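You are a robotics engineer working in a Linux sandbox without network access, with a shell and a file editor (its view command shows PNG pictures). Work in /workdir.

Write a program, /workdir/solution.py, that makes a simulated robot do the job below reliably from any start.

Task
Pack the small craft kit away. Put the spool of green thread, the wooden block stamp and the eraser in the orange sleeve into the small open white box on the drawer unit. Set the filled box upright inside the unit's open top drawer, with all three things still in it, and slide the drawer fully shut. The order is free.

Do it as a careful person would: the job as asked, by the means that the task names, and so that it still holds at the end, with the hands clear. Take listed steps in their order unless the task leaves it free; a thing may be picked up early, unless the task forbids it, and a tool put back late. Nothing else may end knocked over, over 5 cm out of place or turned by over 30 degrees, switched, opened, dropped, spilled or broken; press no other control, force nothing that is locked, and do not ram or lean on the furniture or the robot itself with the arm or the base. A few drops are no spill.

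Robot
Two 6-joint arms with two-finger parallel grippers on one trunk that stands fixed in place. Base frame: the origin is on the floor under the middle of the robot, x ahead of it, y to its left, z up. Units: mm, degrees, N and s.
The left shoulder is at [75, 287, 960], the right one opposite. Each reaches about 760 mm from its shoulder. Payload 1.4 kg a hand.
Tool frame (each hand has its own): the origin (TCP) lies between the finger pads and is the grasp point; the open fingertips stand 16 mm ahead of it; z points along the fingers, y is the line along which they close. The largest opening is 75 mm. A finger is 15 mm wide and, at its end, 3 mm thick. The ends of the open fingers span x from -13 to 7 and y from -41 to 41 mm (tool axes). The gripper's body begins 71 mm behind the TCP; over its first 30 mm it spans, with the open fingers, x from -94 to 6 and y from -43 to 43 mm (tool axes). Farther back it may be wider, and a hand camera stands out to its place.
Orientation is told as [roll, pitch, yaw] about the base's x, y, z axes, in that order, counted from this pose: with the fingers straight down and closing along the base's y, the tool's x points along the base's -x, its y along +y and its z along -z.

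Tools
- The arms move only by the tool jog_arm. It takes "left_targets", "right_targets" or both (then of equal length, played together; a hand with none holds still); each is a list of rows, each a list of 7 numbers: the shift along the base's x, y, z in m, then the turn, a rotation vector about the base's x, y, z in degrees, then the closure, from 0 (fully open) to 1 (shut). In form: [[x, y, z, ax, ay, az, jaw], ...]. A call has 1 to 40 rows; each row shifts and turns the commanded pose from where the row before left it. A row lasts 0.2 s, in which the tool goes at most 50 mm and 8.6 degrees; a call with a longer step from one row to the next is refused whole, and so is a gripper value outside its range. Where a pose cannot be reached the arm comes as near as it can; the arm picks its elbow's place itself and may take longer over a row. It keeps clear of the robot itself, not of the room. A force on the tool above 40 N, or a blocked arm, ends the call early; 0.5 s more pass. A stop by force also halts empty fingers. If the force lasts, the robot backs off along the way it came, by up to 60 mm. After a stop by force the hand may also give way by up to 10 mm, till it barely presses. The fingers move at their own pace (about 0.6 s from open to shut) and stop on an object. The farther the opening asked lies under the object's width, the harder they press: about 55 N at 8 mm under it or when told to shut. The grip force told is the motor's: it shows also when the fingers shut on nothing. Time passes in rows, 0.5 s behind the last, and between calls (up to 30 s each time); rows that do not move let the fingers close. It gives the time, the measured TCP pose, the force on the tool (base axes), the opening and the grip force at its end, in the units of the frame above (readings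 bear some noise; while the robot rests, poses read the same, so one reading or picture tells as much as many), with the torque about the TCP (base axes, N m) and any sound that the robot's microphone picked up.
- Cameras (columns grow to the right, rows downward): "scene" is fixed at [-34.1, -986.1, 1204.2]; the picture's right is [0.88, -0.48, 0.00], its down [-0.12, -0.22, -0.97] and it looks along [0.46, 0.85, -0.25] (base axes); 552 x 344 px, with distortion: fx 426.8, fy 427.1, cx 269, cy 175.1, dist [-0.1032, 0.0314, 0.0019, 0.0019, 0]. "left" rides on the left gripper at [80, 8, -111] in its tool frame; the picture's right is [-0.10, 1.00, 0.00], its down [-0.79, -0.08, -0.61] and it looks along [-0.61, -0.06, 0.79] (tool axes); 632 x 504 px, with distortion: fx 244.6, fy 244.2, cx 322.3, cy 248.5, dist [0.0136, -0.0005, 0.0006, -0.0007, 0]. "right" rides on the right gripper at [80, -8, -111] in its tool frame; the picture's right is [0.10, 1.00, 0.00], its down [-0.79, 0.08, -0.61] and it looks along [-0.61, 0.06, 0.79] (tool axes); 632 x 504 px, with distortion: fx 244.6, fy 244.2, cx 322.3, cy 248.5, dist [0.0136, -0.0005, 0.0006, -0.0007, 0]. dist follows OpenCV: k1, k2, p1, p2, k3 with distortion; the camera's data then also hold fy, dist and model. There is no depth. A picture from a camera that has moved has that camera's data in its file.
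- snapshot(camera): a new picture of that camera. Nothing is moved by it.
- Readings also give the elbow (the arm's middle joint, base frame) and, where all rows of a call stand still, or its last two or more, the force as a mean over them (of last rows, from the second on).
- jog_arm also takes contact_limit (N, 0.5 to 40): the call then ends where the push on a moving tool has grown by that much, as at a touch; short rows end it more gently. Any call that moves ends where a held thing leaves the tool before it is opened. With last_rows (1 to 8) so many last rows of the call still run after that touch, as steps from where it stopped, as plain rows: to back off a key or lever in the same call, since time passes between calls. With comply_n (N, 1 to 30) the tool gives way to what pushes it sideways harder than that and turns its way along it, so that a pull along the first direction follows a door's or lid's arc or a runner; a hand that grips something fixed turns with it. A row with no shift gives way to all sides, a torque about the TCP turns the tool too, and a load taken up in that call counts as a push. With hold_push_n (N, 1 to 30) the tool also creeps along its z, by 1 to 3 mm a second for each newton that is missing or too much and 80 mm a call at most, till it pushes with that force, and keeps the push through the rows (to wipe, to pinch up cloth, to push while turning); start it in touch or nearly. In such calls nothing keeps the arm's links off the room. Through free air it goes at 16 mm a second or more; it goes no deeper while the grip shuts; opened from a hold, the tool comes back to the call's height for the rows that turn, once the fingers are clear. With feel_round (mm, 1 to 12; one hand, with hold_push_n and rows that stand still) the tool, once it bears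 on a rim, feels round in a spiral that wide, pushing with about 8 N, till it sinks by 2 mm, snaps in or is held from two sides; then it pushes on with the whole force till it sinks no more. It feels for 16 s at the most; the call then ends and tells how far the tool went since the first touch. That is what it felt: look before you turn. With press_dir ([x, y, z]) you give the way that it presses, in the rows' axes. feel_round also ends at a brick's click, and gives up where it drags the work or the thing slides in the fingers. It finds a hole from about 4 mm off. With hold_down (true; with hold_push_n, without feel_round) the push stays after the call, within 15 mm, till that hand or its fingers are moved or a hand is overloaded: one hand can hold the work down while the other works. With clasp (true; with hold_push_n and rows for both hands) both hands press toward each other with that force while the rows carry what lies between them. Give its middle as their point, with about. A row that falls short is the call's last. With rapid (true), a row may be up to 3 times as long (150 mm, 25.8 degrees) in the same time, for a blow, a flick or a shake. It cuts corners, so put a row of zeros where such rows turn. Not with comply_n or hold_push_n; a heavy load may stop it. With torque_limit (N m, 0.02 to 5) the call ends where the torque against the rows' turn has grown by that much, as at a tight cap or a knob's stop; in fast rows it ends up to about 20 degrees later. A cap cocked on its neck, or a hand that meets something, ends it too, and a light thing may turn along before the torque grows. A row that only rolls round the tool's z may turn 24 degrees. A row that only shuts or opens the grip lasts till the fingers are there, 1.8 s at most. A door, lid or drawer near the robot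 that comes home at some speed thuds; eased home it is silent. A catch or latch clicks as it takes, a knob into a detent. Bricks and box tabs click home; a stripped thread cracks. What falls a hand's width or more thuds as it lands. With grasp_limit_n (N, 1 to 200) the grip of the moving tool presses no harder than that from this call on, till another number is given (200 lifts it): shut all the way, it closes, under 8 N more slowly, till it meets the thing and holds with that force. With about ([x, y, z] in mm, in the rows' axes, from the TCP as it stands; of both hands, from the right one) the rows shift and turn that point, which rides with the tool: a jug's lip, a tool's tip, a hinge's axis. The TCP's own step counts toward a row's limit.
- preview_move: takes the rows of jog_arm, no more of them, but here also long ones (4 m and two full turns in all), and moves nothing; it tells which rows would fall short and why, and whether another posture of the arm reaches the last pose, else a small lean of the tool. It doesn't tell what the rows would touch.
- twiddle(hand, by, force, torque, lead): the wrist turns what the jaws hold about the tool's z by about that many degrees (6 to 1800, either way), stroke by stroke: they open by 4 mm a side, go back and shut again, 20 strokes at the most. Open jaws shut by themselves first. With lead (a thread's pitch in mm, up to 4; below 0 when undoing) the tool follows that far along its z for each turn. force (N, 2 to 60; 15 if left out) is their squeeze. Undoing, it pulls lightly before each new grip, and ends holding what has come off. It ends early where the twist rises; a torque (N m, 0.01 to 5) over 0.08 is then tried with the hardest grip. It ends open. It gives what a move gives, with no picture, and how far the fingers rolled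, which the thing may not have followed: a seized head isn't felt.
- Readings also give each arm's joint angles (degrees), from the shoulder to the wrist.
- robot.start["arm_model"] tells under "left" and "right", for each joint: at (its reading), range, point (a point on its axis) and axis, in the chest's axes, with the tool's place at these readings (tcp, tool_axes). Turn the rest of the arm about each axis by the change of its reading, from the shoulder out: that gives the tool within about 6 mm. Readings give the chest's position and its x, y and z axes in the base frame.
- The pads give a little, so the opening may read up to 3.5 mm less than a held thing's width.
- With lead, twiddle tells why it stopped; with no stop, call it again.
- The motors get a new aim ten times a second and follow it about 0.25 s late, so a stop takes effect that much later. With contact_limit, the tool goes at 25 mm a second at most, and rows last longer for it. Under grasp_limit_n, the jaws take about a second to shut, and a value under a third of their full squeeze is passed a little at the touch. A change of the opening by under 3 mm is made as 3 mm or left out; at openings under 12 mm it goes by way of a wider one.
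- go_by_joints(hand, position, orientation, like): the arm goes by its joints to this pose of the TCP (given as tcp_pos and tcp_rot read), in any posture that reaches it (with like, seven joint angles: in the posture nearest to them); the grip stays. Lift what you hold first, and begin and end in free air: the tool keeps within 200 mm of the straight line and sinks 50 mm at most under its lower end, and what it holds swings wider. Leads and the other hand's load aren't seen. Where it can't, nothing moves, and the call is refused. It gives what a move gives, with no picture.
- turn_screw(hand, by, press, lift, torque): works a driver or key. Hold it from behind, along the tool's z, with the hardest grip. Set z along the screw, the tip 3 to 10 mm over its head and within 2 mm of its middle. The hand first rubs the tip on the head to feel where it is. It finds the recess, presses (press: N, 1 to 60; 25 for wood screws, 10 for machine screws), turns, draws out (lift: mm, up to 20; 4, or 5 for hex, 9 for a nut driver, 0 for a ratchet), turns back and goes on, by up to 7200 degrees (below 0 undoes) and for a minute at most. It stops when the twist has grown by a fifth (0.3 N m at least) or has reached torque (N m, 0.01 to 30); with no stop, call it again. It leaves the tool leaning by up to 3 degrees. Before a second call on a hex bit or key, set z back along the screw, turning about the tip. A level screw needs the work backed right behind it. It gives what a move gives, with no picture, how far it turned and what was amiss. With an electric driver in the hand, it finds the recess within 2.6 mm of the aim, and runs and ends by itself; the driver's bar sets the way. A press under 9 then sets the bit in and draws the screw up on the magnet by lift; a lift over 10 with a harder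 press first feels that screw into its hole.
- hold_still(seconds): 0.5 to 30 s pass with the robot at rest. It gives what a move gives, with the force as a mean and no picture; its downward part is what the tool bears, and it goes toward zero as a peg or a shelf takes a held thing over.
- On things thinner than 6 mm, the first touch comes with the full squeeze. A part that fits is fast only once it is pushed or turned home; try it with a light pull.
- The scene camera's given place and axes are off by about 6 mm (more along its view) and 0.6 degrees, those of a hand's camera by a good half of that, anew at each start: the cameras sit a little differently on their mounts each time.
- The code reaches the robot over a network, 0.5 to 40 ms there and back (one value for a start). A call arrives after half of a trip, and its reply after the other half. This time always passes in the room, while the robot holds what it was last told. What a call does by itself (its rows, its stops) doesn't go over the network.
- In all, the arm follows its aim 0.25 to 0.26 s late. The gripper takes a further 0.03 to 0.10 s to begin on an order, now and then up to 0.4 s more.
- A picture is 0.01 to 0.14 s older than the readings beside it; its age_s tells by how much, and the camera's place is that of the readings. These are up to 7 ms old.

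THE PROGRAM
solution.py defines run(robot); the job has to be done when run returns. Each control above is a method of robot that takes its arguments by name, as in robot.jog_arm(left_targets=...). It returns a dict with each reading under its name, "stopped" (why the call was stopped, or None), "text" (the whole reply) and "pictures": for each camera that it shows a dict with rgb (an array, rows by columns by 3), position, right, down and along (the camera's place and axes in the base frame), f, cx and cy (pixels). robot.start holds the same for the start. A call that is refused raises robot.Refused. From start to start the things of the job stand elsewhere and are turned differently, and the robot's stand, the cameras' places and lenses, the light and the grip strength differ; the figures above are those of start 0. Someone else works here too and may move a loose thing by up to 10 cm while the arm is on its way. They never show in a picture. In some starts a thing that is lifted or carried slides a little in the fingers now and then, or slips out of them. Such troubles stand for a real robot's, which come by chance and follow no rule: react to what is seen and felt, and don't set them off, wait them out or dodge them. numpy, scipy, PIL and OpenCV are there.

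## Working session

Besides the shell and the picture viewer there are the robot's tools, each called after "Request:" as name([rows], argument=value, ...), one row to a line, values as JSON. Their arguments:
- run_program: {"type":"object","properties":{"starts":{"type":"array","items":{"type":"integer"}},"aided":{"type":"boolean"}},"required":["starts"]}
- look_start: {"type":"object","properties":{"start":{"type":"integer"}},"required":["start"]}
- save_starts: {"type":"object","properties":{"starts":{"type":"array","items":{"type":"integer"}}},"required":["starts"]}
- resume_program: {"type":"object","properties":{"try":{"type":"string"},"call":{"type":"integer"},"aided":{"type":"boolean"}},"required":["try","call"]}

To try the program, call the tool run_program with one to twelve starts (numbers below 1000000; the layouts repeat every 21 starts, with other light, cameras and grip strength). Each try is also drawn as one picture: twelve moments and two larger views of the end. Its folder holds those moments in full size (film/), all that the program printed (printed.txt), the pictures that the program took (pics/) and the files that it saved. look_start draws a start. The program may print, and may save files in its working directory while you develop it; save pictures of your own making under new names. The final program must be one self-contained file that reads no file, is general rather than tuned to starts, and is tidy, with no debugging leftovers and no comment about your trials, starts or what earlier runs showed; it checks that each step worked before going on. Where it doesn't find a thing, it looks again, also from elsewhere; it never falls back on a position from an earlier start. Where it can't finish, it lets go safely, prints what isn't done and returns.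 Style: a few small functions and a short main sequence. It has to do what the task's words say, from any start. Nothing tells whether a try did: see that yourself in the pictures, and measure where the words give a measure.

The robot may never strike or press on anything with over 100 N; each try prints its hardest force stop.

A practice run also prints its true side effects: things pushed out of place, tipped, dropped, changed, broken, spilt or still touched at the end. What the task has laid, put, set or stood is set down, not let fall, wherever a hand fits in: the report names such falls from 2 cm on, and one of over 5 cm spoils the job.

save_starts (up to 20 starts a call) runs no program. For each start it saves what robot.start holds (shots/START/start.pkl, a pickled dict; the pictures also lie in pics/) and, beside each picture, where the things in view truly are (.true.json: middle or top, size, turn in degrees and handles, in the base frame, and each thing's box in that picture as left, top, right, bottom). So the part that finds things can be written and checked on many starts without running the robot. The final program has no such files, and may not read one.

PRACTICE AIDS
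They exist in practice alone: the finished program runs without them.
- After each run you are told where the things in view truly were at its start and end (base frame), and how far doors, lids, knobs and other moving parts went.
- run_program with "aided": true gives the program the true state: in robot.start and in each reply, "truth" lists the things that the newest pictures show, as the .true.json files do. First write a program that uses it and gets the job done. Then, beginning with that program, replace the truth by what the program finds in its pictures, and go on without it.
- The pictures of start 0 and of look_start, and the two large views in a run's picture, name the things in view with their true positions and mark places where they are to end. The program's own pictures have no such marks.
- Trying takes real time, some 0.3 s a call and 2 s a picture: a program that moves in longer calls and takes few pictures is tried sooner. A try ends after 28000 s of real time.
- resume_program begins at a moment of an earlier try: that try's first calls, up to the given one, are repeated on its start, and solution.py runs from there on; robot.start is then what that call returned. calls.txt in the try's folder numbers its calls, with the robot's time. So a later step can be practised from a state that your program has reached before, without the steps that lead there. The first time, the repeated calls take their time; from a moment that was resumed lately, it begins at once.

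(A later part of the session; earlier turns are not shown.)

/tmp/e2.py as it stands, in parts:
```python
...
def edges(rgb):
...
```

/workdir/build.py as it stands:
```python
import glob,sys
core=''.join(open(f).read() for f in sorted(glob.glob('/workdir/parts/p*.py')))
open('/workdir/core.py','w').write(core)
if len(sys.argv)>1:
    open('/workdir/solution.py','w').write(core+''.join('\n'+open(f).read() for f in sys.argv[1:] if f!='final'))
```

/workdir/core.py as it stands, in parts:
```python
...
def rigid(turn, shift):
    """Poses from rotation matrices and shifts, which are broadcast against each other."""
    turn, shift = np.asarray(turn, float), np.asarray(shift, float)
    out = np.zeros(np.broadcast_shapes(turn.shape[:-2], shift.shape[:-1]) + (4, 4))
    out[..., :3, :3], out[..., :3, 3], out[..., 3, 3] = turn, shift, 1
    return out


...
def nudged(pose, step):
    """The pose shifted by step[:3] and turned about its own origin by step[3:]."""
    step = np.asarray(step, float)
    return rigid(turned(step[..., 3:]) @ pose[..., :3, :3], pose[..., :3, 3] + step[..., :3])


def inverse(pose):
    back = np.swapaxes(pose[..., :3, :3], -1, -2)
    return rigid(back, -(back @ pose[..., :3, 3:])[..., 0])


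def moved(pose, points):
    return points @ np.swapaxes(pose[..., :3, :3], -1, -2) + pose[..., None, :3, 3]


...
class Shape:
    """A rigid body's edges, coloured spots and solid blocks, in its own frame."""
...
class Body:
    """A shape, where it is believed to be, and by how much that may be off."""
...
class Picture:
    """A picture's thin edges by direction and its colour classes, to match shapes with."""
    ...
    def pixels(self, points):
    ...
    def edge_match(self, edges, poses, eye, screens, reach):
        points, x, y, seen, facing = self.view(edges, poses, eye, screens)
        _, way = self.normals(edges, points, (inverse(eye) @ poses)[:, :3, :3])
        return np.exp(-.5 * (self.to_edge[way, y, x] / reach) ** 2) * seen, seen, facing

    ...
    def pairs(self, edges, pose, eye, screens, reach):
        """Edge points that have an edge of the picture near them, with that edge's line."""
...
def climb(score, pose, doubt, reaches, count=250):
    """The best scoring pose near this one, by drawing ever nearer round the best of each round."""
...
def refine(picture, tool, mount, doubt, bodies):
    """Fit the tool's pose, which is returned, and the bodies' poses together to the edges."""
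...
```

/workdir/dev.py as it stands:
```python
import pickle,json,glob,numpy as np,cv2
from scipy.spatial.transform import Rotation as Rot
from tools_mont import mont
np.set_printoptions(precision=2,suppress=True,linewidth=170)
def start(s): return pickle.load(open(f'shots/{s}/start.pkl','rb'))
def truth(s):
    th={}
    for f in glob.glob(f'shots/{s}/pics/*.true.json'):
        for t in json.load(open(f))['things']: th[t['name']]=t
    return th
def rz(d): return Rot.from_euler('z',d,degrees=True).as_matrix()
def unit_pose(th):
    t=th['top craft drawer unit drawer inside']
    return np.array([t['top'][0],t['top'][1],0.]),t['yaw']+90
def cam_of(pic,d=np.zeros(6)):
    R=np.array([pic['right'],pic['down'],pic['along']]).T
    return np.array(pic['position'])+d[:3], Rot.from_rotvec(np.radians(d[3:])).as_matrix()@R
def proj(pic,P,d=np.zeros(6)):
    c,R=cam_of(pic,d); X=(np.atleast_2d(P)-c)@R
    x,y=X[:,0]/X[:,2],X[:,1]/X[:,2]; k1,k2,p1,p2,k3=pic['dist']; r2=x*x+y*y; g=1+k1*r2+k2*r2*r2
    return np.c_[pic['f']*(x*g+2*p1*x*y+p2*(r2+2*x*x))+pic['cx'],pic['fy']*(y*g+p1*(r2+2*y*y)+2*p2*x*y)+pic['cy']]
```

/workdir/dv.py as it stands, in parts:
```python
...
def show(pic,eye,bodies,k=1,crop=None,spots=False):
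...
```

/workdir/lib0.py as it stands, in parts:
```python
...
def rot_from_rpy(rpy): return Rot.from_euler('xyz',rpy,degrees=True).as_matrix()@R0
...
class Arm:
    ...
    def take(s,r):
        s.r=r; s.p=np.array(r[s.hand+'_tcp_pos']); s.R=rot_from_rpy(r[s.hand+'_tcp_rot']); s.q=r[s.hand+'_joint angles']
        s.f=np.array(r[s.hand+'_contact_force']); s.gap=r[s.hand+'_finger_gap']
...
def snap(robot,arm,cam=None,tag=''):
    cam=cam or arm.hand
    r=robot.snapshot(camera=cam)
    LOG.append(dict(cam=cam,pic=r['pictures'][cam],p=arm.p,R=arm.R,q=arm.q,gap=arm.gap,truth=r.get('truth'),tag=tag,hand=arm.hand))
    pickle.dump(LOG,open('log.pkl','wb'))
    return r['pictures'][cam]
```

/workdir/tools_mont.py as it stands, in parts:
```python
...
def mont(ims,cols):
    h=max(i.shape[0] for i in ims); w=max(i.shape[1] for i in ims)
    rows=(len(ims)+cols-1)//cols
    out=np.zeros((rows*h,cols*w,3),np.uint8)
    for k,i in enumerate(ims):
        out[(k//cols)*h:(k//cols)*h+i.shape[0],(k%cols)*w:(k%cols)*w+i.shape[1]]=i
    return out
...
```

View /workdir/viz/a.png

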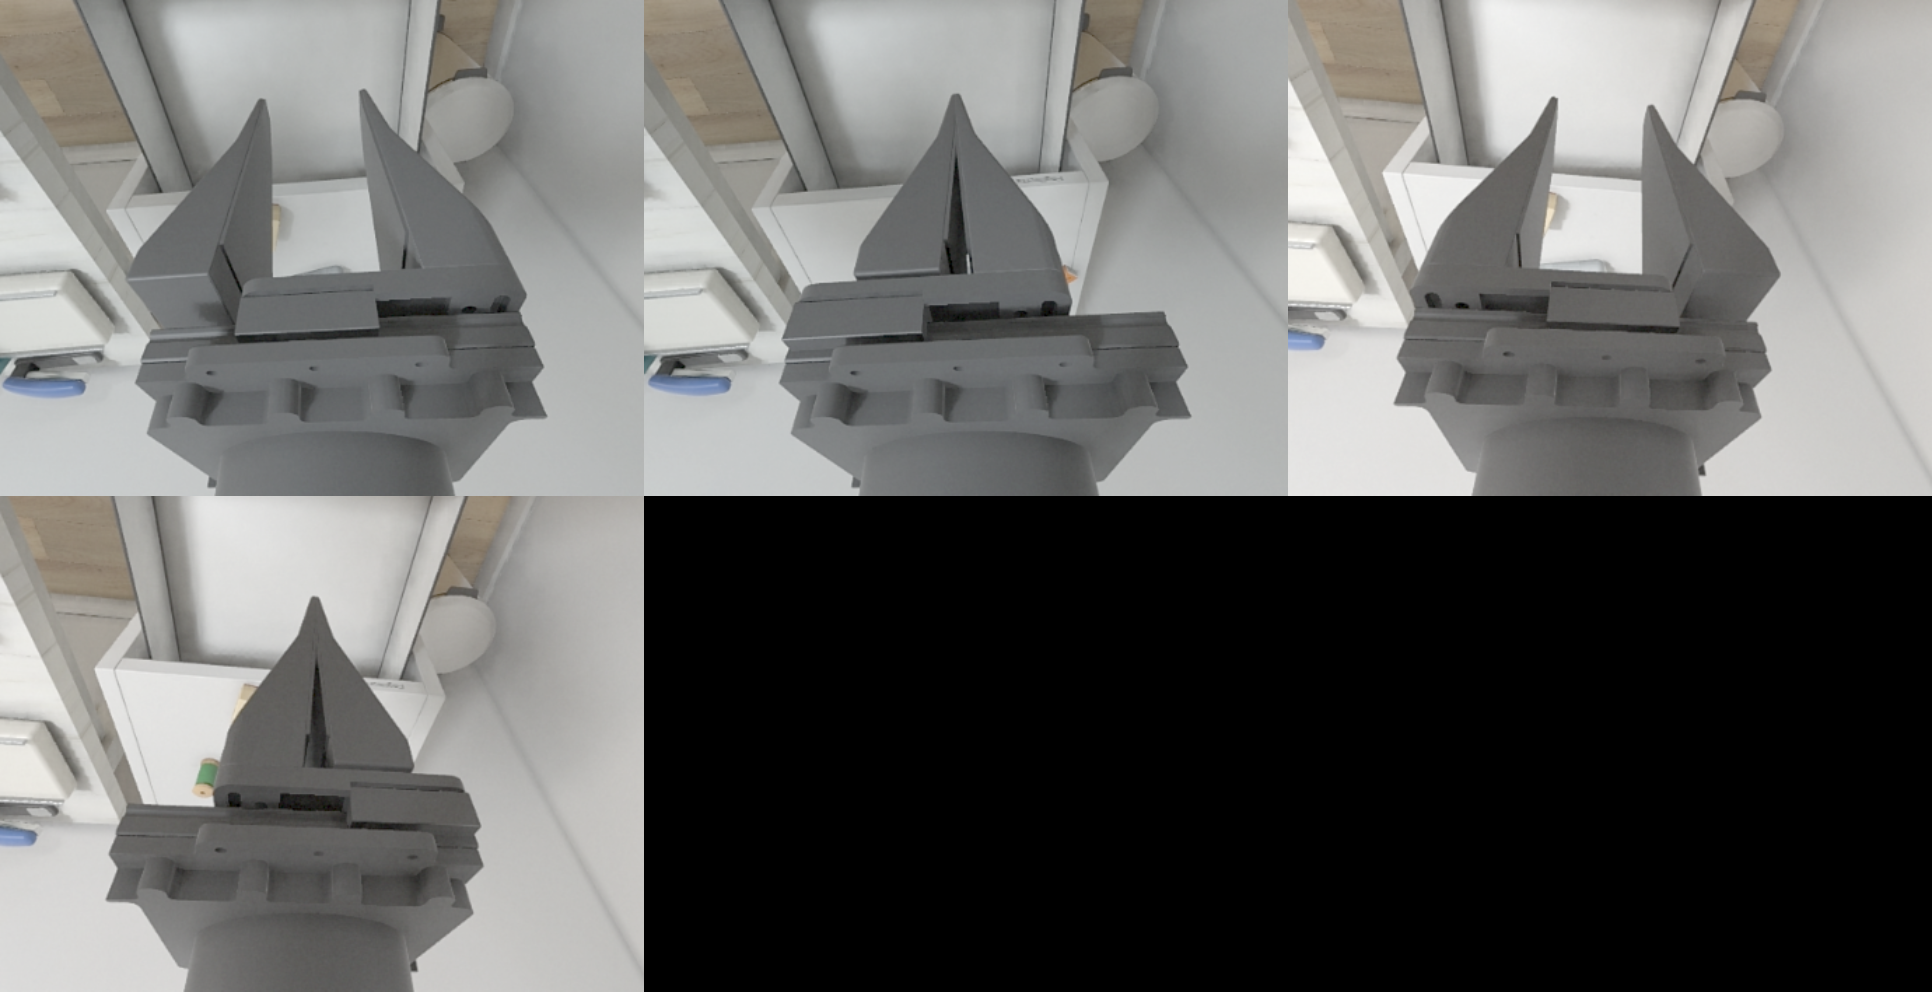

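```bash
cd /workdir; cat > /tmp/t3.py <<'E'
from dv import *
LINES=[[(5,-40,16),(7,-44,-3),(7,-54.3,-32.4),(7,-62.6,-51.2)],[(5,40,16),(7,45.7,-15.2),(7,57.8,-44.4),(7,61,-53.5),(7,61.6,-69.7)],
 [(-2,-38.5,16),(-19,-39,0),(-56,-43,-30)],[(-2,39,16),(-19,39,0),(-52,40.4,-27)],[(7,-16,-75.4),(7,1,-75.4)],[(7,7,-65.4),(7,24,-65.4)],[(7,-60,-65.4),(7,-38,-80.5)],[(7,59.8,-73.3),(7,43,-85.5)]]
CNT=[[round(np.linalg.norm(np.subtract(a,b))/2.5) for a,b in zip(l,l[1:])] for l in LINES]
def shape(LN,m):
    s=Shape(2.5); E=[]
    for l,cs in zip(LN,CNT):
        l=np.array(l)*[1,m,1]
        for a,b,c in zip(l,l[1:],cs):
            for p in np.linspace(a,b,2*c+1)[1::2]: E.append([*p,*(b-a)/np.linalg.norm(b-a),1,0,0,1,0,0,0])
    s.edges=np.array(E); return s
V=[];ims=[]
for s in list(range(23))+[42]:
  d=start(s)
  for cam,m in(('left',1),('right',-1)):
    pic=Picture(d['pictures'][cam]); M=rigid(Rotation.from_euler('xyz',[-37.75,0,90+5.6*m],degrees=True).as_matrix(),(80,8*m,-111))
    b=Body('h',Shape(1,[(0,0,0),(1,1,1)]),np.eye(4)); b.shape.edges=shape(LINES,m).edges
    sd=[2.5,2.5,2.5,.35,.35,.35]
    def sc(T,r): mm,se,_=pic.edge_match(b.shape.edges,inverse(T),np.eye(4),[],r); return mm.sum(1)
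    M2=climb(sc,M,sd,(8,6,4,3,2,2,1.5,1.5)); M2=refine(pic,M2,np.eye(4),np.array(sd)/2,[b])
    pr=pic.pairs(b.shape.edges,b.pose,M2,[],3); idx=np.array([np.argmin(np.abs(b.shape.edges[:,:3]-p[:3]).sum(1)) for p in pr])
    told=inverse(rigid(lib0.rot_from_rpy(d[cam+'_tcp_rot']),d[cam+'_tcp_pos']))@pic.told
    print(s,cam,(M2-M)[:3,3],(told-M)[:3,3],len(pr),round(float(sc(M2[None],1.5)[0])))
    if s in(3,7,12,15,17,19): ims.append(show(pic,M2,[b],1.1,(110,190,540,430)))
    pic.slopes=pic.to_edge=pic.colours=pic.tones=None; V.append((pic,M,M2,m,idx,pr))
cv2.imwrite('viz/a.png',mont(ims,4))
n=sum(len(l) for l in LINES)
def lines(x):
    it=iter(x.reshape(-1,2)); return [[np.array(p)+[0,*next(it)] for p in l] for l in LINES]
def res(x):
    S={m:shape(lines(x[:2*n]),m) for m in(1,-1)}; c=x[2*n:].reshape(-1,6); out=[x[:2*n]/1.0]
    for (pic,M,M2,m,idx,pr),d in zip(V,c):
        X,Y=pic.pixels(moved(inverse(nudged(M,d)),S[m].edges[idx,:3])); out+=[d/[2.5,2.5,2.5,.35,.35,.35]*1.5,.7*np.arctan(X*pr[:,3]+Y*pr[:,4]-pr[:,5])]
    return np.concatenate(out)
from scipy.sparse import lil_matrix
x=np.r_[np.zeros(2*n),np.ravel([[*(v[2]-v[1])[:3,3],*Rotation.from_matrix(v[2][:3,:3]@v[1][:3,:3].T).as_rotvec(degrees=True)] for v in V])]
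r=res(x); sp=lil_matrix((len(r),len(x)),dtype=bool); sp[:,:2*n]=1; a=2*n
for i,v in enumerate(V): k=6+len(v[4]); sp[a:a+k,2*n+6*i:2*n+6*i+6]=1; a+=k
so=least_squares(res,x,jac_sparsity=sp,max_nfev=30,x_scale='jac'); print(r.std(),so.fun.std())
print([[tuple(np.round(p,1).tolist()) for p in l] for l in lines(so.x[:2*n])]); c=so.x[2*n:].reshape(-1,6); print(c.mean(0),c.std(0))
E
time python /tmp/t3.py
```

```text
0 left [-1.19 -1.96  3.56] [ 1.65 -0.79  0.13] 144 118
0 right [ 3.14 -0.73 -0.15] [ 2.23  0.36 -0.06] 151 132
1 left [-1.11  1.4  -0.42] [ 1.14 -0.45  0.07] 145 120
1 right [ 3.58 -1.08 -2.25] [ 1.51  0.25 -0.15] 145 127
2 left [-2.1  -0.23 -1.36] [-0.23  0.23  0.28] 146 123
2 right [ 2.32  0.45 -2.08] [-1.1  -0.08 -0.06] 151 130
3 left [ 2.65 -0.36  0.65] [0.94 0.75 0.09] 143 125
3 right [ 2.55 -0.76 -5.11] [ 0.68  1.46 -0.1 ] 145 105
4 left [ 4.01 -0.08  0.85] [-0.46 -0.77  0.04] 147 128
4 right [-1.42  1.62  3.17] [-0.36 -1.06 -0.2 ] 146 125
5 left [-3.41 -1.94  2.85] [-0.47 -0.78  0.12] 147 122
5 right [ 6.7   2.08 -1.01] [-1.02 -1.26 -0.11] 151 131
6 left [ 0.3  -2.67  0.04] [0.39 0.85 0.17] 151 128
6 right [ 1.47 -0.7   3.5 ] [ 0.    1.23 -0.05] 147 121
7 left [-2.19 -1.49 -0.56] [-0.15 -0.69  0.05] 146 126
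7 right [ 2.19 -1.34 -0.91] [ 0.28 -1.76 -0.09] 147 128
8 left [ 0.81 -0.63 -2.21] [ 0.22 -0.75 -0.01] 147 126
8 right [0.16 3.51 3.52] [ 0.6  -1.17 -0.05] 147 123
9 left [ 2.47  1.86 -4.56] [-0.46 -0.13  0.03] 145 117
9 right [ 2.48  1.25 -6.31] [-0.5  -0.83  0.04] 144 114
10 left [ 0.95  2.77 -3.58] [0.37 0.76 0.01] 145 122
10 right [0.73 0.35 2.73] [-0.58  1.36 -0.2 ] 149 126
11 left [ 0.21  0.85 -1.16] [-0.56  0.36  0.34] 146 121
11 right [-0.02  0.06  3.44] [-1.18  0.21  0.01] 150 119
12 left [ 1.99 -0.44  0.36] [ 1.43 -0.25  0.03] 148 125
12 right [ 2.77 -1.51  1.07] [ 2.19  0.77 -0.33] 150 128
13 left [-0.88 -0.47 -1.6 ] [0.53 0.47 0.19] 149 124
13 right [1.96 1.52 0.76] [-0.79  1.51  0.15] 150 128
14 left [ 1.27 -0.83 -0.67] [-0.03 -0.96  0.33] 146 129
14 right [ 3.89  0.14 -3.17] [ 0.11 -1.58 -0.02] 150 127
15 left [-3.19 -2.27  1.17] [ 1.21 -0.53 -0.11] 151 128
15 right [ 2.08 -0.4  -2.32] [ 1.87 -0.11  0.01] 151 127
16 left [-0.17 -0.47  3.04] [0.7  0.99 0.22] 143 118
16 right [ 2.26  0.07 -0.06] [-0.19  1.31 -0.01] 151 132
17 left [ 1.55 -0.21  2.99] [0.53 1.05 0.06] 147 123
17 right [ 5.65  1.28 -2.9 ] [-0.29  1.97 -0.04] 151 130
18 left [-2.75 -0.33  3.43] [-0.58  0.09  0.01] 143 117
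18 right [ 0.17  0.87 -1.14] [-1.47  0.05  0.21] 149 127
19 left [ 8.   -1.2  -3.14] [-0.32  0.87 -0.19] 150 124
19 right [ 8.81 -1.15 -3.91] [-1.39  0.82 -0.49] 151 124
20 left [-2.91 -0.52 -0.86] [ 0.13 -1.09  0.09] 146 124
20 right [ 6.44  0.18 -5.5 ] [ 0.43 -1.   -0.29] 148 111
21 left [-0.07 -1.5   4.49] [-0.39  0.14 -0.13] 145 119
21 right [ 7.45 -0.94 -2.9 ] [-0.65 -0.81 -0.1 ] 147 127
22 left [ 1.29 -2.17  2.45] [ 1.12 -0.85  0.37] 144 123
22 right [-0.98  0.83  3.47] [ 1.3  -1.05  0.12] 145 123
42 left [ 2.23  1.67 -0.49] [ 0.12 -0.9   0.18] 150 124
42 right [-0.7  -0.89  2.14] [ 0.77 -1.24  0.15] 144 124
0.5127941853593021 0.35560578847789404
[[(5.0, -41.2, 16.5), (7.0, -42.3, -4.1), (7.0, -52.2, -32.1), (7.0, -60.8, -52.0)], [(5.0, 40.5, 16.2), (7.0, 44.9, -14.5), (7.0, 57.7, -44.8), (7.0, 60.4, -52.8), (7.0, 60.6, -69.7)], [(-2.0, -37.8, 16.0), (-19.0, -38.3, -0.1), (-56.0, -42.8, -30.3)], [(-2.0, 37.7, 16.1), (-19.0, 37.9, -0.1), (-52.0, 41.2, -27.4)], [(7.0, -16.0, -75.6), (7.0, 1.0, -75.6)], [(7.0, 7.0, -65.5), (7.0, 24.0, -65.5)], [(7.0, -59.9, -65.3), (7.0, -37.9, -80.1)], [(7.0, 59.5, -72.9), (7.0, 42.9, -85.3)]]
[ 0.23 -0.16  0.02 -0.08  0.   -0.  ] [2.88 1.39 2.75 0.14 0.12 0.16]
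real	0m42.246s
user	0m43.359s
sys	0m0.955s
```

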